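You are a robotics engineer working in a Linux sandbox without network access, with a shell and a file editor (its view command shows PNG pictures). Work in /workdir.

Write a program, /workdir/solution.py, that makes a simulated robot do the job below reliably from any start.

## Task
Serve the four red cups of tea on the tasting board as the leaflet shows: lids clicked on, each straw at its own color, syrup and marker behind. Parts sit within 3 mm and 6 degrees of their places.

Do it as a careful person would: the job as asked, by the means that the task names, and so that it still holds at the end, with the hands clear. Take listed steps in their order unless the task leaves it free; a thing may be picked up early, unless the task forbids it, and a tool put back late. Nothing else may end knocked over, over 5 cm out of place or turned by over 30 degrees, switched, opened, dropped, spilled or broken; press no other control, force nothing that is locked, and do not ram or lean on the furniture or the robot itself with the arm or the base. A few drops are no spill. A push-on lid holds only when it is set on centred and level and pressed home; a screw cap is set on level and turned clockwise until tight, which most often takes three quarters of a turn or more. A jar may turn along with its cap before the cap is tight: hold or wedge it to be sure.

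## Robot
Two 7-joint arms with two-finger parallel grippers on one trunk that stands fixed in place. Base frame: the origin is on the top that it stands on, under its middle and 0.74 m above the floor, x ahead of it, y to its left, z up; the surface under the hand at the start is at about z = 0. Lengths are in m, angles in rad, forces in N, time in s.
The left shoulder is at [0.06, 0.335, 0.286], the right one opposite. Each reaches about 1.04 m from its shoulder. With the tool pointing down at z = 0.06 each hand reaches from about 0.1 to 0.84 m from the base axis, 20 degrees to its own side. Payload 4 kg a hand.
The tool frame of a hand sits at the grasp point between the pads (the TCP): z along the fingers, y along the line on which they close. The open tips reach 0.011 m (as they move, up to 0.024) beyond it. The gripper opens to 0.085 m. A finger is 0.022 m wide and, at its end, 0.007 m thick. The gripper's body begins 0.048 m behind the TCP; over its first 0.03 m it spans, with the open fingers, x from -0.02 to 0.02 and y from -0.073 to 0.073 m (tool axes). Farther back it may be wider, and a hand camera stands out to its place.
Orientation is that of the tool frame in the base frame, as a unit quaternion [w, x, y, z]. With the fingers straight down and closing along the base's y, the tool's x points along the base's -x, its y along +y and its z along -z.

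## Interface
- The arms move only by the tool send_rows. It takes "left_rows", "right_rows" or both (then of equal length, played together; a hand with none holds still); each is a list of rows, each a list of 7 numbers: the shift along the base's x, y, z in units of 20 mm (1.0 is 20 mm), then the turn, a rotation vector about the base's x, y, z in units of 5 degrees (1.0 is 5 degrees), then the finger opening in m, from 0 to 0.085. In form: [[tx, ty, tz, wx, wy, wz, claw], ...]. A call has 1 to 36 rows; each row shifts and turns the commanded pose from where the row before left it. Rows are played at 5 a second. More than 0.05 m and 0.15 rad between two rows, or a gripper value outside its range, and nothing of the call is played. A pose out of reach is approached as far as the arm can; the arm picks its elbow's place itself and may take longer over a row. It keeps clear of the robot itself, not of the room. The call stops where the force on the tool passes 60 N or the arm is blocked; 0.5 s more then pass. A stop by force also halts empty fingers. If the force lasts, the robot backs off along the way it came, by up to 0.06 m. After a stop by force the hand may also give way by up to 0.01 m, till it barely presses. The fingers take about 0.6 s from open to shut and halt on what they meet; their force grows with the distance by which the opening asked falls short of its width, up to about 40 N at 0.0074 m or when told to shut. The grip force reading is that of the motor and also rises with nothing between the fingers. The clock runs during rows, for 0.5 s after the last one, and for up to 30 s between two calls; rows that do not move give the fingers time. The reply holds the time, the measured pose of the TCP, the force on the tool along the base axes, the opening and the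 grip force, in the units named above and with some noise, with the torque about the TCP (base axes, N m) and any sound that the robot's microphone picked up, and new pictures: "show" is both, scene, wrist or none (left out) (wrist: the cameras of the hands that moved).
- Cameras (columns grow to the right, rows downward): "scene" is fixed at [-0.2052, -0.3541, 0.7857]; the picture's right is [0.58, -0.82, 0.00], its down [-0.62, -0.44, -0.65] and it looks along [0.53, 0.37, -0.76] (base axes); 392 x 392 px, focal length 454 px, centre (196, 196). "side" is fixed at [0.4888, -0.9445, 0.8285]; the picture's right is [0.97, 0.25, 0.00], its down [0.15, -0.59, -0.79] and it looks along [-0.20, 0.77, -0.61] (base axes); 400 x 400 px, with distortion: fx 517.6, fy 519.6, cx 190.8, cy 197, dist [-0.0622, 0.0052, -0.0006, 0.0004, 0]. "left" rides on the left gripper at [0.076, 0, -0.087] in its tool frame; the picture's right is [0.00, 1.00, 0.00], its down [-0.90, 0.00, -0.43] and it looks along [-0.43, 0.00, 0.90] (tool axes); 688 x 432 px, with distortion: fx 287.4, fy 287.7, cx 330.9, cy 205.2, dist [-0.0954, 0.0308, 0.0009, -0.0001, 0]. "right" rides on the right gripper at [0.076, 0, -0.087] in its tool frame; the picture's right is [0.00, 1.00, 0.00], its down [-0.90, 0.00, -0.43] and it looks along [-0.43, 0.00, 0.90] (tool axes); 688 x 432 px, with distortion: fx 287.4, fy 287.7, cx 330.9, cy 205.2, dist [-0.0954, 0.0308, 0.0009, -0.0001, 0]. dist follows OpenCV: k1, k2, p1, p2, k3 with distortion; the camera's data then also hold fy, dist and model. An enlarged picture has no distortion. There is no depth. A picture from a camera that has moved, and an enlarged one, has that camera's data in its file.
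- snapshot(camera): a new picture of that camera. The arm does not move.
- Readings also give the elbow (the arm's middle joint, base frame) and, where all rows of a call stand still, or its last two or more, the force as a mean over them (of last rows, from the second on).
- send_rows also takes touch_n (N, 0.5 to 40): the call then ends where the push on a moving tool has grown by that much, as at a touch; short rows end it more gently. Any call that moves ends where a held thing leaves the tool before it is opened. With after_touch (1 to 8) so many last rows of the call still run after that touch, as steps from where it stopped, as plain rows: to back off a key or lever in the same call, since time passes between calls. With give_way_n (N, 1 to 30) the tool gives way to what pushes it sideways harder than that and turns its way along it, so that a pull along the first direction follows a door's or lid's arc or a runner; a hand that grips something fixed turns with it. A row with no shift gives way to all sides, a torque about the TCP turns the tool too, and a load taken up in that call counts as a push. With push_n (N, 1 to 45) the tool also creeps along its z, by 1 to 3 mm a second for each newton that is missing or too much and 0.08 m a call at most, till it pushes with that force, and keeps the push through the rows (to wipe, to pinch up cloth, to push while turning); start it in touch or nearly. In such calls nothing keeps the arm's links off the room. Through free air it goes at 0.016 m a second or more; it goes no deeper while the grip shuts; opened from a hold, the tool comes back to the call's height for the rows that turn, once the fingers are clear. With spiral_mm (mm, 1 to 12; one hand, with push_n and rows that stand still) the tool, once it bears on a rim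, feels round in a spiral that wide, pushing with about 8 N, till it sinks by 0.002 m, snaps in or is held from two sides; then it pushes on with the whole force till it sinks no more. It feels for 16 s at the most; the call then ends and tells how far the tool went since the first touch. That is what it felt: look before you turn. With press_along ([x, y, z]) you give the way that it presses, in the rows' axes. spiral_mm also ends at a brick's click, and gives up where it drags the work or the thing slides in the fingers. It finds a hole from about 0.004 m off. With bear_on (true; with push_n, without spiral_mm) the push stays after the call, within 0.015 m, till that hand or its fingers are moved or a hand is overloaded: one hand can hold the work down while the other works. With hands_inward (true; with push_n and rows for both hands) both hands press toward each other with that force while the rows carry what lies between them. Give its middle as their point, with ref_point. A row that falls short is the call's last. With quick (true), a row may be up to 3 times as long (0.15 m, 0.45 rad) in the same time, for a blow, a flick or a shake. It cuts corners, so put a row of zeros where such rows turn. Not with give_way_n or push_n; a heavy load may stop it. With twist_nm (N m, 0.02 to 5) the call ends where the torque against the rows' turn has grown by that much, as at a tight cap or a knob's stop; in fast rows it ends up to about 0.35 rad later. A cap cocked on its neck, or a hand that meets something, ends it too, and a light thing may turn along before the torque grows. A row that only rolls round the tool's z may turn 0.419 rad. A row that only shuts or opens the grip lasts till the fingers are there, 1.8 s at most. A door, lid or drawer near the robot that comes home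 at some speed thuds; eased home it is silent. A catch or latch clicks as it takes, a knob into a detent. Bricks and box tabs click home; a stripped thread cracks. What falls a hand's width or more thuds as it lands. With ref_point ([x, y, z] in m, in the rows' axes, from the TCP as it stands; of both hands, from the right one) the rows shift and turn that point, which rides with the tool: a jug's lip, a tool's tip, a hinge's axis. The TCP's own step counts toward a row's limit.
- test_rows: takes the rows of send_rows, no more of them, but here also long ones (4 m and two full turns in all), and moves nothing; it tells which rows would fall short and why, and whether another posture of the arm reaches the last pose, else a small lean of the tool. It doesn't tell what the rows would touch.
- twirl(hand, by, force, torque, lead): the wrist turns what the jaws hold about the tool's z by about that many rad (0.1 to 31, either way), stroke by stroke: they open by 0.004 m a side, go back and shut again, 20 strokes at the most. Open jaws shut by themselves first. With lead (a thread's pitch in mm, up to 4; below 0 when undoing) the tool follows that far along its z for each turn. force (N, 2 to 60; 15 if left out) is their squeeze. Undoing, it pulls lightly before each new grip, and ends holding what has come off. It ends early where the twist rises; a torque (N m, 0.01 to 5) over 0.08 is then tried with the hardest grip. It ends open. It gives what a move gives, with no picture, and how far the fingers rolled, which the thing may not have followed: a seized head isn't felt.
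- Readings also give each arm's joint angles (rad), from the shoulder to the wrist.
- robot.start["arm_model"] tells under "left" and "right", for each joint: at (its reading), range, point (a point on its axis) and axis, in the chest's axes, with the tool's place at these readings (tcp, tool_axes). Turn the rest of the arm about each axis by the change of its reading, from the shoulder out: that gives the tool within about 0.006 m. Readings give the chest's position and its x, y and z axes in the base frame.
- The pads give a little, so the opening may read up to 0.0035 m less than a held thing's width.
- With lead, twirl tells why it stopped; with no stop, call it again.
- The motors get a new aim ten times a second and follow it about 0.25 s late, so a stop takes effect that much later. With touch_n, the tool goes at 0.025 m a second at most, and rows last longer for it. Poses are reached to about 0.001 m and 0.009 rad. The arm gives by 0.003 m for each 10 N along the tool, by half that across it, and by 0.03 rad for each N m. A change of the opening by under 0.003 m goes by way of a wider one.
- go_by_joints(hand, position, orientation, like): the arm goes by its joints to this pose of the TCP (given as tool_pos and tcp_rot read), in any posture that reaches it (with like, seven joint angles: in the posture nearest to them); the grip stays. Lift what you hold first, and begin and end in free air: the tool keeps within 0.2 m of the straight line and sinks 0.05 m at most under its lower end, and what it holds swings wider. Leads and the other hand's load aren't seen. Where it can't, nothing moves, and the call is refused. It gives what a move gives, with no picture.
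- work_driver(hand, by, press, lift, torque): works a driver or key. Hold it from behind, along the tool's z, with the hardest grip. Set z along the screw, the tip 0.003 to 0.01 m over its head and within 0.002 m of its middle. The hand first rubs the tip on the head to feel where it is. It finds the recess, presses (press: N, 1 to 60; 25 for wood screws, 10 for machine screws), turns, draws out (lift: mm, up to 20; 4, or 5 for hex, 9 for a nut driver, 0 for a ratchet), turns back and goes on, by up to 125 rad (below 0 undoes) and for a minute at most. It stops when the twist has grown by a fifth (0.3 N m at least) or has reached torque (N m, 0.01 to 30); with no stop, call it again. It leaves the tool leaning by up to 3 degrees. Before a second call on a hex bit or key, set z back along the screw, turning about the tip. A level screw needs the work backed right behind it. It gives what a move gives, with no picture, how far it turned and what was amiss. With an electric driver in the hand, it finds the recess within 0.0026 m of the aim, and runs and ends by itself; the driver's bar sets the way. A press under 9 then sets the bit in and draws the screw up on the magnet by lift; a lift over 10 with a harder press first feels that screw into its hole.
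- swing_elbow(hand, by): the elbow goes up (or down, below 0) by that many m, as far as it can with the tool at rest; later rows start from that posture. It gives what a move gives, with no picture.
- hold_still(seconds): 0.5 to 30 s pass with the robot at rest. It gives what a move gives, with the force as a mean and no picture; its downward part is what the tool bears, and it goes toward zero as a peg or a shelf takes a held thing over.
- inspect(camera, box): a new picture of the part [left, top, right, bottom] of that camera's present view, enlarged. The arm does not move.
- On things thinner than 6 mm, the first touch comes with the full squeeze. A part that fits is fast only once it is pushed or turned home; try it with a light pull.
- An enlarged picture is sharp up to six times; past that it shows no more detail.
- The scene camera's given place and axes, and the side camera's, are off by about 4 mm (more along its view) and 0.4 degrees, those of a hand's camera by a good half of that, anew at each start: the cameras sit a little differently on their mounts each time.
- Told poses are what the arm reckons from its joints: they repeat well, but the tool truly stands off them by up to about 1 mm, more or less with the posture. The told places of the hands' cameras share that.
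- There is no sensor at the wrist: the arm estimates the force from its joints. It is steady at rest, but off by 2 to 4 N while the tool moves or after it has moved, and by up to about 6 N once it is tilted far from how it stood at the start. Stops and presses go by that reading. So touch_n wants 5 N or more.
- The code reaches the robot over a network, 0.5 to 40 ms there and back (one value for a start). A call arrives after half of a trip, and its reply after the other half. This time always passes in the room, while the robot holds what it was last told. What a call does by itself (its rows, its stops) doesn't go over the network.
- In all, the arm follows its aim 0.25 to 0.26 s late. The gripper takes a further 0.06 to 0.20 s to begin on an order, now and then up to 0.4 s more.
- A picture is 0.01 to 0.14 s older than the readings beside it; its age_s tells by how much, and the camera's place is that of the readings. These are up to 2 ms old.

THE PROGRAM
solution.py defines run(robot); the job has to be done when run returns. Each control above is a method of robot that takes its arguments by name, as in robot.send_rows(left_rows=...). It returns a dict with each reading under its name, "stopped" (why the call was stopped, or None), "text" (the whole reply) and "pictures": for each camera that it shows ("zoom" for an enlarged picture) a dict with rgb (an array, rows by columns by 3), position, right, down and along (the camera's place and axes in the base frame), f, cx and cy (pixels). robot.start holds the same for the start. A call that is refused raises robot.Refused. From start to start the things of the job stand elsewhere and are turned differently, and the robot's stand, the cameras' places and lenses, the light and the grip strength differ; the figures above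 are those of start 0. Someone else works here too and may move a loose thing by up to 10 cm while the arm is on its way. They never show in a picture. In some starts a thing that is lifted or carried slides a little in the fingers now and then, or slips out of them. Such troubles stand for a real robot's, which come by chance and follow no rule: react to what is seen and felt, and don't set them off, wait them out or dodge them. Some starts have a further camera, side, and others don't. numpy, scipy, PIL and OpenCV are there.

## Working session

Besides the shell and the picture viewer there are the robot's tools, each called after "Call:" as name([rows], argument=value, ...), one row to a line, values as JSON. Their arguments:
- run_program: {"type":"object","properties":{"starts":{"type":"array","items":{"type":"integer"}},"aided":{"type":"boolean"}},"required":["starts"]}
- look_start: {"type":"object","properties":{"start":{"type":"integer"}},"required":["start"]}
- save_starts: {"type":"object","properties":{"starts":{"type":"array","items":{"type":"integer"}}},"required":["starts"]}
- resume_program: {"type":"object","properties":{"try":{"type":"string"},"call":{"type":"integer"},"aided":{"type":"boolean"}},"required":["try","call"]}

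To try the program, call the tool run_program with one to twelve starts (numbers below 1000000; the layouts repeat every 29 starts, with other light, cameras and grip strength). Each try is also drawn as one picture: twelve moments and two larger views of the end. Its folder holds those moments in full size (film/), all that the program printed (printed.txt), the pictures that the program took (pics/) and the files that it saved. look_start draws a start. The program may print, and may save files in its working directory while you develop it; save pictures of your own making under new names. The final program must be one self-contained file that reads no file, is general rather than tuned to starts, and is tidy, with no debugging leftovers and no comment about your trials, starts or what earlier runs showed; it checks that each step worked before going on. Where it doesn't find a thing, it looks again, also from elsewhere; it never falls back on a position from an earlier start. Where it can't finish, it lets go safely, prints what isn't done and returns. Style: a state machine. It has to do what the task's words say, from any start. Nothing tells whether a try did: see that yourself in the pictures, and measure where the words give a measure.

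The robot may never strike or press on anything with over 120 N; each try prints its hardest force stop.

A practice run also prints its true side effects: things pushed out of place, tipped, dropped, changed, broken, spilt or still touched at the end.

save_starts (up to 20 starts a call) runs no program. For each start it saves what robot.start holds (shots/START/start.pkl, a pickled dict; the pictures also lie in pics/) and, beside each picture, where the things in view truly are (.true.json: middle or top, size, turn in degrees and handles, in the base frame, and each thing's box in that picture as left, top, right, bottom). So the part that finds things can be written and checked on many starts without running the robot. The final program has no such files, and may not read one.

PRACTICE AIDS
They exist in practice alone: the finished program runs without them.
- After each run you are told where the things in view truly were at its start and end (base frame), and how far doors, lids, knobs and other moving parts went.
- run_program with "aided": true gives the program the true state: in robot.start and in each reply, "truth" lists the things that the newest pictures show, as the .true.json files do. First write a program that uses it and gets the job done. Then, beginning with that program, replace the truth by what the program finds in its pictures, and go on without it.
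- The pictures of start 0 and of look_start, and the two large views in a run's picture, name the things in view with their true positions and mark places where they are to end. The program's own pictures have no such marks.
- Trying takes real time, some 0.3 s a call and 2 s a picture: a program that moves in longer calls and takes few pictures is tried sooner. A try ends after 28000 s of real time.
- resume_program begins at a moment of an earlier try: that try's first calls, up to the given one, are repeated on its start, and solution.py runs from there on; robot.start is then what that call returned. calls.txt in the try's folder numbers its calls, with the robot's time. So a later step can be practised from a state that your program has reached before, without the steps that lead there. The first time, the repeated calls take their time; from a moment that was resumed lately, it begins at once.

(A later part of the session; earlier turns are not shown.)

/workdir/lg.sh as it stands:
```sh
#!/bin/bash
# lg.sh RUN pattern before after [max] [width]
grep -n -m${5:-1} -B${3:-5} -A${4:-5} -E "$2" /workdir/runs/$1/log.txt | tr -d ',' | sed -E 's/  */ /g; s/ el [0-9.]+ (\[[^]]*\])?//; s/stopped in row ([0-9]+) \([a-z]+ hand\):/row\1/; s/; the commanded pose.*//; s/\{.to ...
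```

View /workdir/a.png

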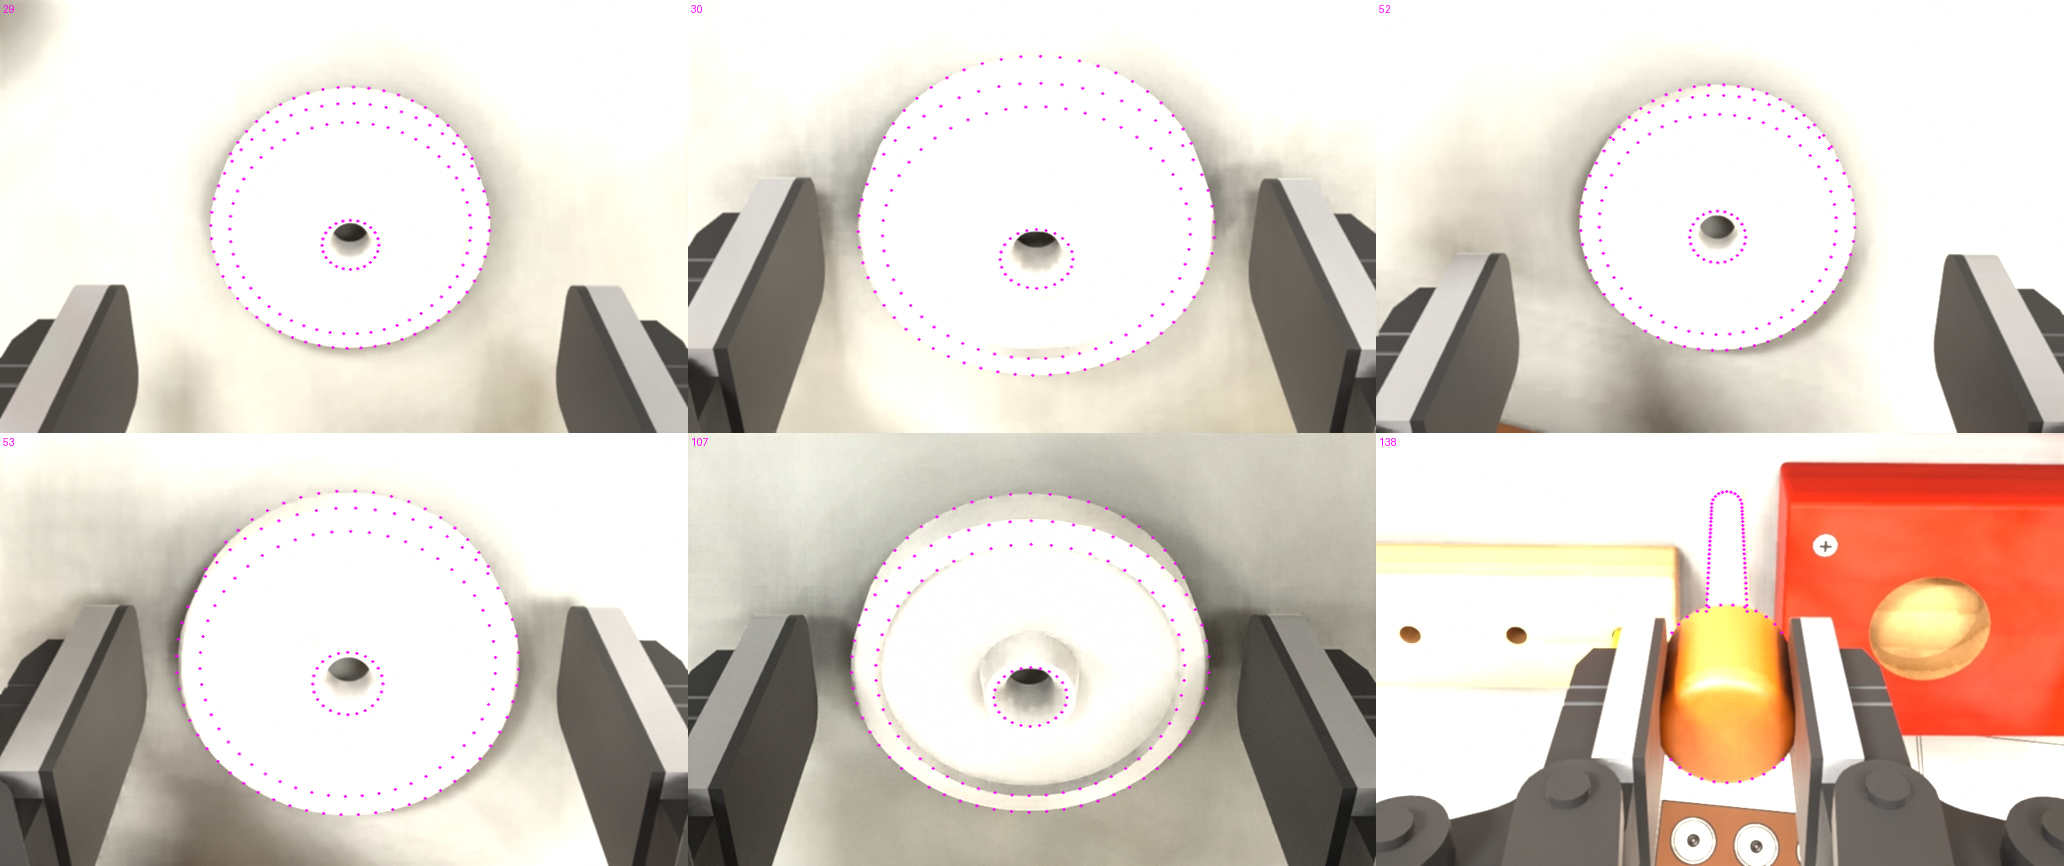

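```bash
cd /workdir && cat src/b_pictures.py src/c_outlines.py
```

```text
# ---------------------------------------------------------------------------------------------
# Pictures
# ---------------------------------------------------------------------------------------------

PICTURE_SIZE = np.array([688, 432])
HUES = {"blue": (200, 268), "pink": (290, 362), "green": (75, 135), "yellow": (42, 66)}


@dataclass(frozen=True, eq=False)
class Lens:
    """A camera in the base frame; the columns of axes are its right, down and along."""
    origin: np.ndarray
    axes: np.ndarray
    focal: np.ndarray
    centre: np.ndarray
    distortion: np.ndarray

    @classmethod
    def of(cls, picture):
        axes = np.transpose([picture["right"], picture["down"], picture["along"]])
        return cls(np.array(picture["position"]), Rotation.from_matrix(axes).as_matrix(),
                   np.array([picture["f"], picture.get("fy", picture["f"])]),
                   np.array([picture["cx"], picture["cy"]]) - 0.5,
                   np.array(picture.get("dist", np.zeros(5)), float))

    def corrected(self, fix):
        """Shifted by fix[:3] and turned by fix[3:], both in its own axes."""
        return replace(self, origin=self.origin + self.axes @ fix[:3],
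                       axes=self.axes @ turned(fix[3:]))

    def carried(self, pos, axes):
        """A lens given in tool coordinates, for the tool at this pose."""
        return replace(self, origin=pos + axes @ self.origin, axes=axes @ self.axes)

    def project(self, points):
        seen = (points - self.origin) @ self.axes
        depth = np.maximum(seen[..., 2], 0.001)
        x, y = seen[..., 0] / depth, seen[..., 1] / depth
        k1, k2, p1, p2, k3 = self.distortion
        r2 = np.minimum(x * x + y * y, 2.6)
        gain = 1 + r2 * (k1 + r2 * (k2 + r2 * k3)) + 2 * (p1 * y + p2 * x).clip(-0.01, 0.01)
        return np.stack([x * gain + p2 * r2, y * gain + p1 * r2], -1) * self.focal + self.centre

    def rays(self, pixels):
        flat = cv2.undistortPoints((pixels - self.centre).reshape(-1, 1, 2) / self.focal,
                                   np.eye(3), self.distortion)[:, 0]
        return np.c_[flat, np.ones(len(flat))] @ self.axes.T

    def box_round(self, points):
        """The part of the picture, in its proportions, that shows these points."""
        pixels = self.project(points)
        low, high = pixels.min(0), pixels.max(0)
        half = PICTURE_SIZE / 2 * np.clip(((high - low) / PICTURE_SIZE).max(), 1 / 6, 1)
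        middle = np.clip((low + high) / 2, half, PICTURE_SIZE - half)
        return [round(value) for value in (*(middle - half), *(middle + half))]


def sample(image, pixels):
    """Bilinear samples at an array of pixels with two leading axes; zero off the picture."""
    return cv2.remap(image, pixels.astype(np.float32), None, cv2.INTER_LINEAR)


def ramp(value, low, high):
    return np.clip((value - low) / (high - low), 0, 1)


class View:
    """A picture from a hand camera, with the state of the hand that took it."""

    def __init__(self, picture, arm):
        self.arm, self.told_lens = arm, Lens.of(picture)
        self.tool_pos, self.tool_axes, self.opening = arm.pos, arm.axes, arm.width
        self.rgb = picture["rgb"].astype(np.float32)

    @property
    def lens(self):
        return self.told_lens.corrected(self.arm.camera_fix)

    def clear(self):
        """1 where the picture shows the room, 0 on the fingers and along its border."""
        rows, columns = self.rgb.shape[:2]
        grid = np.stack(np.meshgrid(np.arange(1.5, columns, 4), np.arange(1.5, rows, 4)), -1)
        rays = self.lens.rays(grid) @ self.tool_axes
        eye = (self.lens.origin - self.tool_pos) @ self.tool_axes
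        crossings = (finger_boxes(self.opening) - eye) / rays[:, None, None, :]
        hit = (crossings.min(2).max(-1) < crossings.max(2).min(-1)).any(1)
        mask = cv2.resize((~hit).reshape(grid.shape[:2]).astype(np.uint8), (columns, rows))
        return cv2.erode(mask, np.ones((7, 7)), borderValue=0).astype(np.float32)

    def hsv(self):
        """Hue in degrees, saturation and value, with the camera's colour cast taken out."""
        gains = self.arm.colour_gains
        balanced = np.minimum(self.smoothed(0.6) * gains / 255, gains.min())
        return cv2.cvtColor(balanced.astype(np.float32), cv2.COLOR_RGB2HSV)

    def grey_gains(self):
        """Channel gains that make the table and the paper in this picture neutral."""
        bright, dim = self.rgb.max(2), self.rgb.min(2)
        grey = np.median(self.rgb[(dim > 0.72 * bright) & (dim > 80) & (bright < 245)], axis=0)
        return grey.mean() / grey

    def tint(self, low, high, saturation):
        """How well each pixel has a hue in this range and this saturation or more; 0 to 1."""
        off = np.abs((self.hsv[..., 0] - (low + high) / 2 + 180) % 360 - 180) - (high - low) / 2
        return (ramp(off, 6, 0) * ramp(self.hsv[..., 1], saturation / 2, saturation)
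                * ramp(self.hsv[..., 2], 0.06, 0.12))

    def colours(self):
        """The tints of the four colours that rings and straws come in, as four channels."""
        tints = {name: self.tint(low, high, 0.26) for name, (low, high) in HUES.items()}
        tints["pink"] *= ramp(self.hsv[..., 1], 0.72, 0.58)
        return np.dstack(list(tints.values()))

    def mean_at(self, image, points, blockers=()):
        """The mean of a map of the picture at those of the points that show."""
        shown = self.shows(points, blockers)
        return shown @ sample(image, self.lens.project(points)[None])[0] / max(shown.sum(), 1)

    def smoothed(self, sigma):
        return cv2.GaussianBlur(self.rgb, (0, 0), sigma)

    def edges_at(self, pixels, normals, inside, blur):
        """How well edges cross the normals at the pixels, with the right side inside; -1 to 1."""
        sigma = max(blur, 0.8)
        image = self.smoothed(sigma)
        across, along = (sample(image, pixels - sigma * step) - sample(image, pixels + sigma * step)
                         for step in (normals, normals[..., ::-1] * (1, -1)))
        across2, along2 = np.sum(across ** 2, -1), np.sum(along ** 2, -1)
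        score = (across2 - along2) / (across2 + along2 + 14 ** 2)
        return np.where(np.sum(across * inside, -1) < 0, 0, score) * sample(self.clear, pixels)

    def pixels_per_metre(self, point):
        return self.lens.focal[0] / max((point - self.lens.origin) @ self.lens.axes[:, 2], 0.03)

    def shows(self, points, blockers=()):
        """Which of the points are in the picture, behind no finger and none of the blockers."""
        lens = self.lens
        shown = sample(self.clear, lens.project(points)[None])[0] > 0.99
        for body in blockers:
            shown &= ~body.hides(points, lens.origin)
        return shown

# ---------------------------------------------------------------------------------------------
# Shapes, and fitting their outlines to pictures
# ---------------------------------------------------------------------------------------------

ANY, BRIGHTER, DARKER, BLUER = (0, 0, 0), (1, 1, 1), (-1, -1, -1), (-1, 1, 1)

# The arc of a circle that counts for an eye above it, and for one below it.
ON_TOP, UNDERNEATH = ("all", "none"), ("none", "all")
TOP_RIM, BOTTOM_RIM = ("all", "near"), ("near", "all")
TOP_END, BOTTOM_END = ("far", "near"), ("near", "far")
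BAND = ("near", "near")


class Circle(NamedTuple):
    """An edge round a shape's axis; inside is how its inside differs from its outside."""
    radius: float
    height: float
    arcs: tuple = ON_TOP
    inside: tuple = ANY
    centre: tuple = (0.0, 0.0)
    oval: float = 0.0


class Wall(NamedTuple):
    """A stretch of an upright cylinder or cone, seen by its two sides."""
    radius: float
    bottom: float
    top: float
    flare: float = 0.0


@dataclass(frozen=True, eq=False)
class Shape:
    """Edges that show in pictures, and the solid as (height, radius) pairs from the foot up."""
    circles: tuple
    walls: tuple = ()
    solid: tuple = ((0.0, 0.0), (0.0001, 0.0))
    hollow_up_to: float = 0.0

    @property
    def height(self):
        return self.solid[-1][0]

    @property
    def radius(self):
        return max(radius for _, radius in self.solid)


@dataclass(frozen=True, eq=False)
class Body:
    """A shape in the base frame; it stands on its foot, along the last of its axes."""
    shape: Shape
    foot: np.ndarray
    axes: np.ndarray = field(default_factory=lambda: np.eye(3))

    @property
    def lean(self):
        return math.acos(np.clip(self.axes[2, 2], -1, 1))

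    @property
    def middle(self):
        return self.at(self.shape.height / 2)

    def at(self, height):
        return self.foot + height * self.axes[:, 2]

    def carry(self, points):
        return self.foot + points @ self.axes.T

    def moved(self, twist, pivot):
        """Turned about the pivot by twist[3:], then shifted by twist[:3]."""
        turn = turned(twist[3:])
        return Body(self.shape, pivot + turn @ (self.foot - pivot) + twist[:3], turn @ self.axes)

    def flipped(self):
        return Body(self.shape, self.at(self.shape.height), self.axes * (1, -1, -1))

    def carried(self, pos, axes):
        """A body given in tool coordinates, for the tool at this pose."""
        return Body(self.shape, pos + axes @ self.foot, axes @ self.axes)

    def relative_to(self, pos, axes):
        return self.carried(-pos @ axes, axes.T)

    def wall(self, heights, eye):
        """Points at these heights on the side that faces the eye."""
        facing = level(bearing((eye - self.foot) @ self.axes))
        radii = np.interp(heights, *zip(*self.shape.solid))
        return self.carry(np.outer(radii, facing) + np.outer(heights, UP))

    def surface(self):
        """Points on the solid."""
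        heights = np.linspace(0, self.shape.height, math.ceil(self.shape.height / 0.012) + 1)
        radii = np.interp(heights, *zip(*self.shape.solid))
        spokes = np.array([level(angle) for angle in np.arange(12) * math.tau / 12])
        return self.carry((radii[:, None, None] * spokes + heights[:, None, None] * UP)
                          .reshape(-1, 3))

    def contains(self, point):
        x, y, z = (point - self.foot) @ self.axes
        return math.hypot(x, y) < np.interp(z, *zip(*self.shape.solid), left=0, right=0)

    def hides(self, points, eye):
        """Which of the points the solid hides from the eye."""
        points, eye = (points - self.foot) @ self.axes, (eye - self.foot) @ self.axes
        heights = np.linspace(self.shape.hollow_up_to, self.shape.height, 32)
        radii = np.interp(heights, *zip(*self.shape.solid))
        share = (heights - points[:, 2:]) / (eye[2] - points[:, 2:])
        crossing = points[:, None, :2] + share[..., None] * (eye - points)[:, None, :2]
        return ((share > 0) & (np.abs(heights - points[:, 2:]) > 0.003)
                & (np.linalg.norm(crossing, axis=2) < radii)).any(1)

    def outline(self, eye):
        """Edge points facing the eye, in own axes: rows of point, tangent, outward, inside."""
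        eye = (eye - self.foot) @ self.axes
        rows = []
        for radius, height, arcs, inside, centre, oval in self.shape.circles:
            angles = np.linspace(0, math.tau, int(16 + 1600 * radius), endpoint=False)
            outward = np.stack([np.cos(angles), np.sin(angles), 0 * angles], 1)
            points = radius * outward * (1 + oval, 1 - oval, 1) + (*centre, height)
            facing = np.sum(outward * unit(eye - points), 1)
            edge = np.stack(np.broadcast_arrays(points, np.cross(UP, outward), outward, inside), 1)
            counts = {"all": facing < 2, "near": facing > 0.03, "far": facing < 0, "none": facing > 2}
            rows.append(edge[counts[arcs[int(eye[2] < height)]]])
        for radius, bottom, top, flare in self.shape.walls:
            grazing = (radius + flare * eye[2]) / math.hypot(*eye[:2])
            heights = np.arange(bottom + 0.001, top, 0.0025)[:, None]
            for side in (-1, 1) if grazing < 0.7 else ():
                outward = level(bearing(eye) + side * math.acos(grazing))
                slope = UP + flare * outward
                rows.append(np.stack(np.broadcast_arrays(radius * outward + heights * slope, slope,
                                                         outward, ANY), 1))
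        return np.concatenate(rows)


class Edges:
    """The points of a body's outline that one view shows, and how the picture meets them."""

    def __init__(self, body, view, blockers=()):
        self.view, self.lens = view, view.lens
        outline = body.outline(self.lens.origin)
        shown = view.shows(body.carry(outline[:, 0]), [*blockers, body])
        self.share_shown = shown.mean()
        self.local, tangents, outward, self.inside = outline[shown].transpose(1, 0, 2)
        self.points = body.carry(self.local)
        self.pixels = self.lens.project(self.points)
        along, across = (self.lens.project(body.carry(self.local + 1e-4 * step)) - self.pixels
                         for step in (tangents, outward))
        normals = unit(along[:, ::-1] * (1, -1))
        self.normals = normals * np.sign(np.sum(normals * across, 1))[:, None]
        self.scale = view.pixels_per_metre(body.middle)

    def agreement(self, points, blur):
        """For each copy of the points, the sum of how well a picture edge runs through them."""
        return self.view.edges_at(self.lens.project(points), self.normals, self.inside,
                                  blur * self.scale).sum(-1)

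    def snap(self, reach):
        """Find the picture's edge within reach of each point: sets targets and weights."""
        offsets = np.linspace(-1, 1, 33) * max(reach * self.scale, 2.5)
        step = max(0.00012 * self.scale, 0.7)
        image = self.view.smoothed(step)
        pixels = self.pixels[:, None] + offsets[:, None] * self.normals[:, None]
        change = (sample(image, pixels - step * self.normals[:, None])
                  - sample(image, pixels + step * self.normals[:, None]))
        strength = np.linalg.norm(change, axis=2)
        strength[np.sum(change * self.inside[:, None], 2) < 0] = 0
        best = np.argmax(strength * np.exp(-np.linspace(-1, 1, 33) ** 2), 1).clip(1, 31)
        rows = np.arange(len(best))
        for _ in range(8):
            best = (best + np.sign(strength[rows, best + 1] - strength[rows, best - 1]).astype(int)
                    * (np.maximum(strength[rows, best + 1], strength[rows, best - 1])
                       > strength[rows, best])).clip(1, 31)
        before, peak, after = (strength[rows, best + k] for k in (-1, 0, 1))
        fine = np.clip((after - before) / (2 * (2 * peak - before - after) + 1e-6), -1, 1)
        found = offsets[best] + fine * (offsets[1] - offsets[0])
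        self.targets = self.pixels + found[:, None] * self.normals
        self.weights = ramp(peak, 5, 25) * (peak >= np.maximum(before, after))

    def misses(self, body, lens):
        """Distances of the outline from the snapped edges, in units of their uncertainty."""
        miss = np.sum((lens.project(body.carry(self.local)) - self.targets) * self.normals, 1)
        return self.weights * miss / (0.3 + 0.00008 * self.scale)


class Fit(NamedTuple):
    body: Body
    support: float


def solve(misses, parameters):
    """Robust Gauss-Newton steps for parameters that are scaled to a prior of one."""
    for _ in range(6):
        miss = misses(parameters)
        slopes = np.stack([(misses(parameters + step) - miss) / 0.001
                           for step in 0.001 * np.eye(len(parameters))], 1)
        weights = 0.25 / (1 + (miss / max(2 * np.median(np.abs(miss)), 0.8)) ** 2)
        parameters = parameters - np.linalg.solve(
            slopes.T @ (weights[:, None] * slopes) + np.eye(len(parameters)),
            slopes.T @ (weights * miss) + parameters)
    return parameters


def fit(body, views, freedom, pivot=None, blockers=()):
    """Fit a body to the views.

    Each row of freedom is a twist by which the body may be off, as one standard deviation.
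    The longer ones are searched on a grid first.  The support is the share of the shown outline
    that lies on edges of the pictures.
    """
    pivot = body.foot if pivot is None else pivot

    def edges_of(guess):
        edges = [Edges(guess, view, blockers) for view in views]
        return [e for e in edges if e.share_shown > 0.2]

    edges = edges_of(body)
    if not edges:
        return Fit(body, 0.0)
    lever = np.linalg.norm(edges[0].points - pivot, axis=1).mean()
    spans = 2.5 * np.linalg.norm(freedom * np.repeat([1, lever], 3), axis=1)
    spacing = max(0.001, (np.prod(2 * spans[spans > 0.003]) / 1500) ** (1 / max(sum(spans > 0.003), 1)))
    grid = np.array(list(itertools.product(*(
        np.linspace(-2.5, 2.5, 2 * round(span / spacing) + 1) if span > 0.003 else [0.0]
        for span in spans))))
    twists = grid @ freedom
    turns = turned(twists[:, 3:])
    scores = sum(e.agreement(pivot + twists[:, None, :3]
                             + np.einsum("kij,nj->kni", turns, e.points - pivot), 0.5 * spacing)
                 for e in edges) / sum(len(e.points) for e in edges)
    parameters = grid[np.argmax(scores - 0.003 * np.sum(grid ** 2, 1))]

    for reach in (1.6 * spacing, 0.001, 0.0006):
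        edges = edges_of(body.moved(parameters @ freedom, pivot))
        if not edges:
            return Fit(body, 0.0)
        for e in edges:
            e.snap(reach)
        parameters = solve(lambda p: np.concatenate(
            [e.misses(body.moved(p @ freedom, pivot), e.lens) for e in edges]), parameters)
    body = body.moved(parameters @ freedom, pivot)
    return Fit(body, sum(e.agreement(body.carry(e.local)[None], 0.0002)[0] for e in edges)
               / sum(len(e.points) for e in edges))


def freedoms(shift, turn=(0, 0, 0), axes=np.eye(3)):
    """Rows of twists for standard deviations along and about the given axes."""
    rows = np.diag([*shift, *turn]) @ np.kron(np.eye(2), axes.T)
    return rows[rows.any(1)]
```

```bash
cd /workdir && grep -nE "SEARCH|sight|!!|APPROACH the marker|fit marker|fit small" runs/037_start66/log.txt | tr -d ',' | sed -E 's/  */ /g' | cut -c1-150; ./lg.sh 037_start66 '!! insert' 12 25 1 130
```

```text
459: 502.5 APPROACH the marker right cost 0.2 yaw 3.14 slant 0.0 h 0.084 [395.5 -252.5 6.9] lean 0.0
461: 509.7 fit marker [74] 0.82 [396.5 -252.4 6.8] d [1.0 0.1 -0.1] lean [0.0 0.0] 
465: 513.2 fit marker [75] 0.85 [396.6 -252.3 6.9] d [0.1 0.1 0.2] lean [0.0 0.0] 
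466: 513.2 fit marker [75 74] 0.84 [396.6 -252.3 6.9] d [-0.0 -0.0 -0.0] lean [0.0 0.0] 
476: 529.5 fit marker [76] 0.89 [333.2 -61.2 57.1] d [1.0 -0.4 0.5] lean [0.0 -0.0] 
477: 529.5 fit marker [76] 0.88 [333.2 -61.2 57.3] d [0.9 -0.4 0.7] lean [0.0 -0.0] 
478: 529.5 fit small [77] 0.96 [278.1 -60.9 32.1] d [1.6 0.1 0.1] lean [0.0 0.0] 
485: 536.0 !! insert: the marker stopped 0.0211 m short
491: 539.1 fit marker [78] 0.88 [331.1 -61.5 56.3] d [-0.1 -0.4 0.0] lean [0.1 0.0] 
492: 539.1 fit marker [78] 0.87 [330.8 -61.5 56.8] d [-0.4 -0.4 0.6] lean [0.1 0.0] 
493: 539.1 fit small [79] 0.96 [278.1 -61.3 32.1] d [1.6 -0.3 0.1] lean [0.0 0.0] 
506: 552.0 fit marker [80] 0.9 [277.6 -61.3 10.4] d [-0.4 0.0 0.3] lean [0.1 -0.1] 
514: 563.6 fit marker [81 82 83 84] 0.58 [277.2 -61.6 9.8] d [-0.4 -0.3 -0.6] lean [0.3 0.1] 
473- 524.6 #382 r 23r [367.3 -161.2 161.3] F [2.7 -1.7 0.6] w 0.0216 38.8 
474- 529.5 #383 r 22r [332.8 -61.0 161.0] F [0.9 -1.7 0.5] w 0.0216 38.3 
475- 529.5 AIM
476- 529.5 fit marker [76] 0.89 [333.2 -61.2 57.1] d [1.0 -0.4 0.5] lean [0.0 -0.0] 
477- 529.5 fit marker [76] 0.88 [333.2 -61.2 57.3] d [0.9 -0.4 0.7] lean [0.0 -0.0] 
478- 529.5 fit small [77] 0.96 [278.1 -60.9 32.1] d [1.6 0.1 0.1] lean [0.0 0.0] 
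479- 529.5 INSERT
480- 531.3 #386 r 5r [276.7 -60.9 161.2] F [1.3 0.7 -0.9] w 0.0216 38.9
481- 532.8 #387 r 5r [277.1 -61.3 141.8] F [-0.1 -0.1 2.7] w 0.0216 38.7T 
482- 533.7 #388 r 2r [277.2 -59.4 141.9] F [1.9 -0.4 2.4] w 0.0216 38.7
483- 534.6 #389 r 2r [277.9 -60.5 141.8] F [1.2 -1.5 2.7] w 0.0216 39.2
484- 536.0 #390 r 12r [277.6 -60.7 135.2] F [0.4 0.5 0.9] w 0.0216 38.8 T row4 TOUCH
485: 536.0 !! insert: the marker stopped 0.0211 m short
486- 536.0 RECOVER
487- 537.1 #391 r 3r [278.1 -60.4 160.7] F [1.7 -0.8 2.2] w 0.0216 38.6
488- 537.1 CARRY
489- 539.1 #393 r 7r [330.8 -60.9 160.2] F [2.4 0.1 1.3] w 0.0216 38.8
490- 539.1 AIM
491- 539.1 fit marker [78] 0.88 [331.1 -61.5 56.3] d [-0.1 -0.4 0.0] lean [0.1 0.0] 
492- 539.1 fit marker [78] 0.87 [330.8 -61.5 56.8] d [-0.4 -0.4 0.6] lean [0.1 0.0] 
493- 539.1 fit small [79] 0.96 [278.1 -61.3 32.1] d [1.6 -0.3 0.1] lean [0.0 0.0] 
494- 539.1 INSERT
495- 540.8 #396 r 5r [278.0 -60.5 160.5] F [2.1 -2.5 0.6] w 0.0216 38.4
496- 542.3 #397 r 5r [277.9 -60.1 142.2] F [3.0 -1.9 0.6] w 0.0216 39.0T 
497- 543.2 #398 r 2r [277.1 -60.8 142.2] F [2.7 -1.5 1.0] w 0.0216 38.9
498- 544.1 #399 r 2r [278.3 -60.8 142.3] F [2.7 -1.3 0.2] w 0.0216 38.7
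499- 545.1 #400 r 2r [278.3 -60.8 142.4] F [2.5 -1.1 0.4] w 0.0216 39.4
500- 546.0 #401 r 2r [277.1 -60.7 141.4] F [2.6 -2.2 -0.5] w 0.0216 38.8
501- 546.9 #402 r 2r [277.7 -61.3 142.5] F [4.5 -3.3 0.5] w 0.0216 38.4
502- 549.8 #403 r 13r [277.9 -60.9 114.2] F [2.6 -1.1 1.9] w 0.0216 38.9 T row12 TOUCH
503- 549.8 RELEASE
504- 550.7 #404 r 1r [277.9 -60.9 114.1] F [2.3 -1.8 1.3] w 0.0352 0.0
505- 552.0 #405 r 4r [277.4 -61.2 154.5] F [3.5 0.2 0.1] w 0.0352 0.1
506- 552.0 fit marker [80] 0.9 [277.6 -61.3 10.4] d [-0.4 0.0 0.3] lean [0.1 -0.1] 
507- 552.0 CHOOSE
508- 552.0 REVIEW
509- 554.7 #408 r 10r [117.6 8.8 224.6] F [3.1 -1.2 1.1] w 0.0852 0.0 
510- 557.8 #411 r 12r [236.9 15.9 232.0] F [3.0 0.5 1.0] w 0.0852 0.1 
```

```bash
cd /workdir && cat src/f_arm.py src/a_geometry.py
```

```text
# ---------------------------------------------------------------------------------------------
# Moving an arm
# ---------------------------------------------------------------------------------------------

class Setback(Exception):
    """A step did not go as planned; the state machine decides how to go on."""


class Arm:
    """One arm with its readings, its moves and its camera."""

    def __init__(self, robot, side):
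        self.robot, self.side = robot, side
        self.sign = 1 if side == "left" else -1
        start = robot.start
        self.shoulder = np.add(start["chest position"], start["arm_model"][side]["point"][1])
        self.rest = self.plain_pose(at_height(self.shoulder + 0.39 * level(0.76 * self.sign), 0.36))
        self.read(start)
        self.opening = FULLY_OPEN
        self.mount = Lens.of(start["pictures"][side]).carried(-self.pos @ self.axes, self.axes.T)
        self.camera_fix, self.colour_gains = np.zeros(6), None

    def read(self, reply):
        w, x, y, z = reply[f"{self.side}_tcp_rot"]
        self.pos = np.array(reply[f"{self.side}_tool_pos"])
        self.axes = Rotation.from_quat([x, y, z, w]).as_matrix()
        self.force = np.array(reply[f"{self.side}_contact_force"])
        self.width = reply[f"{self.side}_width"]
        self.joints = reply[f"{self.side}_joint angles"]
        self.stopped, self.report = reply["stopped"], reply["text"]

    @property
    def pose(self):
        return Pose.nearest(self.pos, self.axes)

    @property
    def askew(self):
        """Whether the hand is turned on its side, so that only the joints can lead it home."""
        return self.axes[2, 2] > -0.65 or abs(self.axes[2, 1]) > 0.05 or abs(self.joints[4]) > 2.0

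    @property
    def wound_up(self):
        """Whether two shoulder joints have turned against each other, as an upright arm allows."""
        return abs(self.joints[2]) > 1.3

    def plain_pose(self, point, twist=0.8):
        """Fingers down at this point, with the camera looking outward by the twist."""
        return Pose(point, bearing(point - self.shoulder) + twist * self.sign, 0.0)

    def posture(self, pose):
        """Elbow and wrist for this pose with the elbow up, and the strain (inf: out of reach)."""
        pointing = pose.axes[:, 2]
        wrist = pose.pos - WRIST_TO_TCP * pointing
        span = np.linalg.norm(wrist - self.shoulder)
        out = (wrist - self.shoulder) / span
        along = min((UPPER_ARM ** 2 - FOREARM ** 2 + span ** 2) / (2 * span), UPPER_ARM)
        elbow = (self.shoulder + along * out
                 + math.sqrt(UPPER_ARM ** 2 - along ** 2) * unit(UP - out[2] * out))
        hinge = np.cross(unit(wrist - elbow), pointing)
        bend = math.atan2(np.linalg.norm(hinge), unit(wrist - elbow) @ pointing)
        roll = -self.sign * math.atan2(*(hinge @ pose.axes[:, :2])) % math.tau
        if not (0.258 < span < 0.715 and apart(wrist, self.shoulder) > 0.17 and 0.3 < bend < 1.85
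                and 0.25 < roll < math.tau - 0.5 and abs(bearing(out)) < 2.3
                and out[0] * hinge[1] > out[1] * hinge[0]):
            return elbow, wrist, math.inf
        forward = (elbow - self.shoulder) @ level(bearing(out))
        strain = (max(0.29 - span, span - 0.66, 0) / 0.04 + max(0.5 - bend, 0) / 0.2
                  + max(0.45 - roll, 0) / 0.3 + max(roll - 3.6, 0) / 3 + max(0.08 - forward, 0) / 0.2)
        return elbow, wrist, strain

    def twist(self, pose, near):
        """The yaw against the bearing from the shoulder, counted from the wrist's end stop."""
        twist = self.sign * (pose.yaw - bearing(pose.pos - self.shoulder))
        return near + math.remainder(twist - near, math.tau)

    def sweep(self, start, goal):
        """A function of 0..1 that goes round the shoulder and never across the wrist's stop."""
        ends = np.array([[bearing(p.pos - self.shoulder), apart(p.pos, self.shoulder), p.pos[2],
                          self.twist(p, near), p.pitch]
                         for p, near in ((start, math.pi - self.joints[6]), (goal, math.pi))])
        half_angle = min(abs(ends[1, 0] - ends[0, 0]) / 2, 1.0)

        def at(t):
            angle, radius, z, twist, pitch = ends[0] + t * (ends[1] - ends[0])
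            chord = radius * math.cos(half_angle) / math.cos(half_angle * (2 * t - 1))
            radius = max(chord, min(radius, 0.27 + 0.4 * z))
            pos = at_height(self.shoulder + radius * level(angle), z)
            return Pose(pos, angle + self.sign * twist, pitch)
        return at

    @staticmethod
    def line(start, goal):
        """A function of 0..1 that shifts straight and turns the short way."""
        swing = math.remainder(goal.yaw - start.yaw, math.tau)
        return lambda t: Pose(start.pos + t * (goal.pos - start.pos), start.yaw + t * swing,
                              start.pitch + t * (goal.pitch - start.pitch))

    @staticmethod
    def steps(leg, pace):
        """Poses along a leg, easing in and out; pace 1 is close to the longest rows allowed."""
        probes = [leg(t) for t in np.linspace(0, 1, 21)]
        longest = 20 * max(max(np.linalg.norm(b.pos - a.pos) / 0.044,
                               np.linalg.norm(turn_between(a.axes, b.axes)) / 0.13)
                           for a, b in zip(probes, probes[1:]))
        if longest < 0.002:
            return []
        count = math.ceil(longest / pace) + 1
        speeds = np.minimum(np.minimum(np.arange(1, count + 1), np.arange(count, 0, -1)), 2)
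        return [leg(t) for t in np.cumsum(speeds) / speeds.sum()]

    def twists_through(self, poses):
        places = [(self.pos, self.axes), *((pose.pos, pose.axes) for pose in poses)]
        return [np.r_[b[0] - a[0], turn_between(a[1], b[1])] for a, b in zip(places, places[1:])]

    def rows(self, twists):
        units = np.repeat([0.02, math.radians(5)], 3)
        return {f"{self.side}_rows": [[*(twist / units).tolist(), float(self.opening)]
                                      for twist in twists]}

    def send(self, twists, **options):
        """Play rows.  False if the robot stopped early or fell short."""
        self.read(self.robot.send_rows(**self.rows(twists), **options))
        return not self.stopped and "out of reach" not in self.report

    def send_freely(self, twists):
        if not self.send(twists):
            raise Setback(f"the {self.side} arm stopped: {self.stopped or 'out of reach'}")

    def go(self, legs, pace=1.0):
        """Move through free air along the legs and come to rest."""
        poses = [pose for leg in legs for pose in self.steps(leg, pace)] + [legs[-1](1.0)]
        twists = self.twists_through(poses)
        for batch in np.array_split(twists, math.ceil(len(twists) / 36)):
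            self.send_freely(batch)
        if np.linalg.norm(self.force) > 20:
            self.shift(0.04 * unit(self.force))
            raise Setback(f"the {self.side} arm brushed against something")

    def go_by_joints(self, goal, like):
        """False if the robot knows no way there; then nothing has moved."""
        x, y, z, w = Rotation.from_matrix(goal.axes).as_quat().tolist()
        try:
            self.read(self.robot.go_by_joints(hand=self.side, position=goal.pos.tolist(),
                                              orientation=[w, x, y, z], like=like))
        except self.robot.Refused:
            return False
        if self.stopped:
            raise Setback(f"the {self.side} arm stopped: {self.stopped}")
        return True

    def unwind(self, point):
        """Go by the joints, from high above the table, into the plainest posture at this point."""
        swing = -self.sign * bearing(point - self.shoulder)
        for height in self.rest.pos[2] + np.arange(0.0, 0.2, 0.05):
            if height > self.pos[2] + 0.01:
                self.send(self.straight((height - self.pos[2]) * UP, 0.03))
            for twist in (0.8, 2.4, 4.0, 5.2):
                if self.go_by_joints(self.plain_pose(point, twist),
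                                     like=[swing, 0.3, 0.0, 1.4, 0.0, 1.4, math.pi - twist]):
                    return
        raise Setback(f"the {self.side} arm can't unwind")

    def would_pass(self, legs):
        """Ask the robot whether its own body and joints let it through."""
        poses = []
        for leg in legs:
            steps = self.steps(leg, 1.0)
            poses += steps[::-max(math.ceil(len(steps) * len(legs) / 36), 2)][::-1]
        try:
            return not poses or "fall short" not in self.robot.test_rows(
                **self.rows(self.twists_through(poses)))["text"]
        except self.robot.Refused:
            return False

    @staticmethod
    def straight(vector, step, turn=np.zeros(3)):
        count = math.ceil(max(np.linalg.norm(vector) / step, np.linalg.norm(turn) / 0.05))
        count = min(max(count, 1), 35)
        return [np.r_[vector, turn] / count] * count + [np.zeros(6)]

    def shift(self, vector, step=0.015):
        self.send_freely(self.straight(vector, step))

    def feel(self, vector, step=0.005):
        """Shift till something is touched.  True if it was."""
        if self.send(self.straight(vector, step), touch_n=6):
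            return False
        if "as much as was asked" not in self.report:
            raise Setback(f"the {self.side} arm stopped: {self.stopped or 'out of reach'}")
        return True

    def ease_off(self):
        """Take the spring out of a downward push."""
        if self.force[2] > 3:
            self.shift((self.force[2] - 2) / ARM_STIFFNESS * UP)

    def press_till_click(self):
        """Press down a little harder each time.  True once a lid was heard to click."""
        for _ in range(12):
            clicked = "snap" in self.report
            if self.force[2] > (12 if clicked else 26):
                return clicked
            self.send(self.straight(-0.001 * UP, 0.001))
            if clicked:
                return True
        return False

    def settle(self, goal, point=np.zeros(3), tolerance=0.0004):
        """Close in on the goal at a point of the tool; the joints stick, so small steps are cut."""
        for attempt in range(5):
            turn = turn_between(self.axes, goal.axes)
            error = goal.pos - self.pos + (goal.axes - self.axes) @ point
            if np.linalg.norm(turn) > 0.006 and attempt < 2:
                self.send_freely(self.straight(goal.pos - self.pos, 0.015, turn))
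            elif np.linalg.norm(error * (1, 1, 0.4)) > tolerance:
                self.shift(error * (0.6 if np.linalg.norm(error) < 0.002 else 1.0))
            else:
                break

    def grip(self, opening):
        self.opening = opening
        self.send([np.zeros(6)])

    def look(self, body=None, margin=0.008):
        """A picture from the hand camera; with a body, enlarged round it."""
        if body is None:
            picture = self.robot.snapshot(camera=self.side)["pictures"][self.side]
        else:
            lens = self.mount.carried(self.pos, self.axes).corrected(self.camera_fix)
            points = body.carry(body.outline(lens.origin)[:, 0])
            pads = margin * np.concatenate([lens.axes.T[:2], -lens.axes.T[:2]])
            box = lens.box_round((points[:, None] + pads).reshape(-1, 3))
            picture = self.robot.inspect(camera=self.side, box=box)["pictures"]["zoom"]
        view = View(picture, self)
        if self.colour_gains is None:
            self.colour_gains = view.grey_gains()
        return view


"""Serve a round of tea: cups, lids, straws, syrup and marker go onto the tasting board.

The hand cameras survey the table and are calibrated on the board's rings.  Each part is then
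fetched and fitted by the state machine at the end of this file, which looks before every
grasp and insertion and checks the result afterwards.  Lengths are in m, angles in rad.
"""
import collections
import enum
import functools
import itertools
import math
from dataclasses import dataclass, field, replace
from typing import Callable, NamedTuple

import cv2
import numpy as np
from scipy import ndimage, spatial
from scipy.spatial.transform import Rotation

# ---------------------------------------------------------------------------------------------
# Poses and the shape of the robot
# ---------------------------------------------------------------------------------------------

UP = np.array([0.0, 0.0, 1.0])
FINGERS_DOWN = np.diag([-1.0, 1.0, -1.0])
UPPER_ARM, FOREARM, WRIST_TO_TCP = 0.4208, 0.3143, 0.3095
LINK_RADIUS = 0.05
ARM_STIFFNESS = 3300
FULLY_OPEN = 0.085
PAD_HALF_WIDTH = 0.011
CAMERA_AT = np.array([0.076, 0.0, -0.087])
MAST = (np.array([-0.01, 0.0, 0.12]), np.array([-0.18, 0.0, 0.85]), 0.025)
POST = ((np.zeros(3), np.array([0.0, 0.0, 0.07]), 0.053),
        (np.array([-0.08, 0.0, 0.11]), np.array([0.062, 0.0, 0.11]), 0.033))


def unit(vector):
    return vector / np.linalg.norm(vector, axis=-1, keepdims=True)


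def level(angle):
    """The horizontal unit vector at this bearing."""
    return np.array([math.cos(angle), math.sin(angle), 0.0])


def bearing(vector):
    return math.atan2(vector[1], vector[0])


def apart(a, b):
    """Horizontal distance of two points."""
    return math.hypot(a[0] - b[0], a[1] - b[1])


def at_height(point, z):
    return np.array([point[0], point[1], z])


def turned(rotation_vector):
    return Rotation.from_rotvec(rotation_vector).as_matrix()


def turn_between(axes_from, axes_to):
    return Rotation.from_matrix(axes_to @ axes_from.T).as_rotvec()


class Frame(NamedTuple):
    """Any pose of the TCP."""
    pos: np.ndarray
    axes: np.ndarray


@dataclass(frozen=True, eq=False)
class Pose:
    """A pose of the TCP that closes level.  The camera looks toward yaw; pitch leans the wrist there."""
    pos: np.ndarray
    yaw: float
    pitch: float

    def axes(self):
        cy, sy = math.cos(self.yaw), math.sin(self.yaw)
        cp, sp = math.cos(self.pitch), math.sin(self.pitch)
        return np.array([[cy * cp, -sy, cy * sp],
                         [sy * cp, cy, sy * sp],
                         [-sp, 0.0, cp]]) @ FINGERS_DOWN

    @classmethod
    def nearest(cls, pos, axes):
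        yaw = bearing(axes[:, 1]) - math.pi / 2
        return cls(pos, yaw, math.atan2(-axes[:, 2] @ level(yaw), -axes[2, 2]))

    def moved(self, shift):
        return replace(self, pos=self.pos + shift)

    def lifted_to(self, z):
        return replace(self, pos=at_height(self.pos, max(z, self.pos[2])))

    def carry(self, points):
        """Tool coordinates to base coordinates."""
        return self.pos + points @ self.axes.T


def tip_reach(opening):
    """How far the fingertips stand beyond the TCP; they swing on a 57 mm link."""
    return 0.05715 * math.sqrt(1 - (opening / 0.1143 - 0.0924) ** 2) - 0.0326


def finger_boxes(opening):
    """Corner pairs, in tool coordinates, of boxes round the fingers and their links."""
    tip, half = tip_reach(opening), opening / 2
    boxes = []
    for width, thickness, back, front in ((PAD_HALF_WIDTH, 0.0075, 0.007, 0.0),
                                          (PAD_HALF_WIDTH, 0.014, 0.040, 0.007),
                                          (0.019, 0.014, 0.062, 0.039),
                                          (0.017, 0.034, 0.062, 0.043)):
        boxes.append(((-width, half, tip - back), (width, half + thickness, tip - front)))
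        boxes.append(((-width, -half - thickness, tip - back), (width, -half, tip - front)))
    knuckle = 0.066 + 0.1 * opening
    boxes.append(((-0.02, -knuckle, -0.1), (0.02, knuckle, min(tip - 0.062, -0.046))))
    return np.array(boxes)


@functools.lru_cache(maxsize=None)
def hand_points(opening):
    """Points on the outside of the whole hand, with its cameras, in tool coordinates."""
    body = np.array([((-0.034, -0.034, -0.26), (0.034, 0.034, -0.1)),
                     ((-0.058, -0.018, -0.124), (-0.03, 0.018, -0.084)),
                     ((0.06, -0.018, -0.118), (0.1, 0.018, -0.084)),
                     ((0.034, -0.046, -0.176), (0.082, 0.046, -0.135))])
    points = []
    for low, high in np.concatenate([finger_boxes(opening), body]):
        spacing = 0.007 if high[2] > -0.09 else 0.014
        ticks = [np.linspace(a, b, math.ceil((b - a) / spacing) + 1) for a, b in zip(low, high)]
        grid = np.stack(np.meshgrid(*ticks), -1).reshape(-1, 3)
        points.append(grid[(np.isclose(grid, low) | np.isclose(grid, high)).any(1)])
    return np.concatenate(points)


@dataclass(frozen=True)
class Grip:
    """A way to pinch a part."""
    opening: float          # to go round it
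    width: float            # as read when it is held
    squeeze: float          # as asked for to hold it
    pitches: tuple          # of the hand
    heights: tuple          # where along its axis the fingertips may go
    depths: tuple = (0.0,)  # and how far beyond that point

    @property
    def tight(self):
        return replace(self, opening=(self.opening + self.width) / 2)

    def points(self):
        """The open hand, and where its fingertips will be when they have closed."""
        tips = [(x, y, tip_reach(self.width)) for x in (-PAD_HALF_WIDTH, PAD_HALF_WIDTH)
                for y in (-self.width / 2, self.width / 2)]
        return np.concatenate([hand_points(self.opening), tips])


def distance_to_rod(points, start, end, radius):
    along = np.clip((points - start) @ (end - start) / np.sum((end - start) ** 2), 0, 1)
    return np.linalg.norm(points - start - along[:, None] * (end - start), axis=1) - radius


@dataclass
class Block:
    """An obstacle that stands on the table: a rectangle in plan, grown by a radius."""
    centre: np.ndarray
    top: float
    radius: float = 0.0
    half_size: tuple = (0.0, 0.0)
    yaw: float = 0.0

    def distance(self, points):
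        c, s = math.cos(self.yaw), math.sin(self.yaw)
        dx, dy = points[:, 0] - self.centre[0], points[:, 1] - self.centre[1]
        beside = np.hypot(np.maximum(np.abs(c * dx + s * dy) - self.half_size[0], 0),
                          np.maximum(np.abs(c * dy - s * dx) - self.half_size[1], 0))
        return np.hypot(np.maximum(beside - self.radius, 0),
                        np.maximum(points[:, 2] - self.top, 0))

    def contains(self, point):
        return self.distance(point[None])[0] == 0

    def hides(self, points, eye):
        """Which of the points lie behind the block or down in one of its holes."""
        share = (self.top - 0.002 - points[:, 2:]) / (eye[2] - points[:, 2:])
        return (share[:, 0] > 0) & np.any([self.distance(points + part * share * (eye - points)) == 0
                                           for part in (0.0, 0.5, 1.0)], axis=0)

    def could_touch(self, point, reach):
        return apart(point, self.centre) < reach + self.radius + math.hypot(*self.half_size)


TABLE = Block(np.zeros(3), 0.0, 2.0)
```

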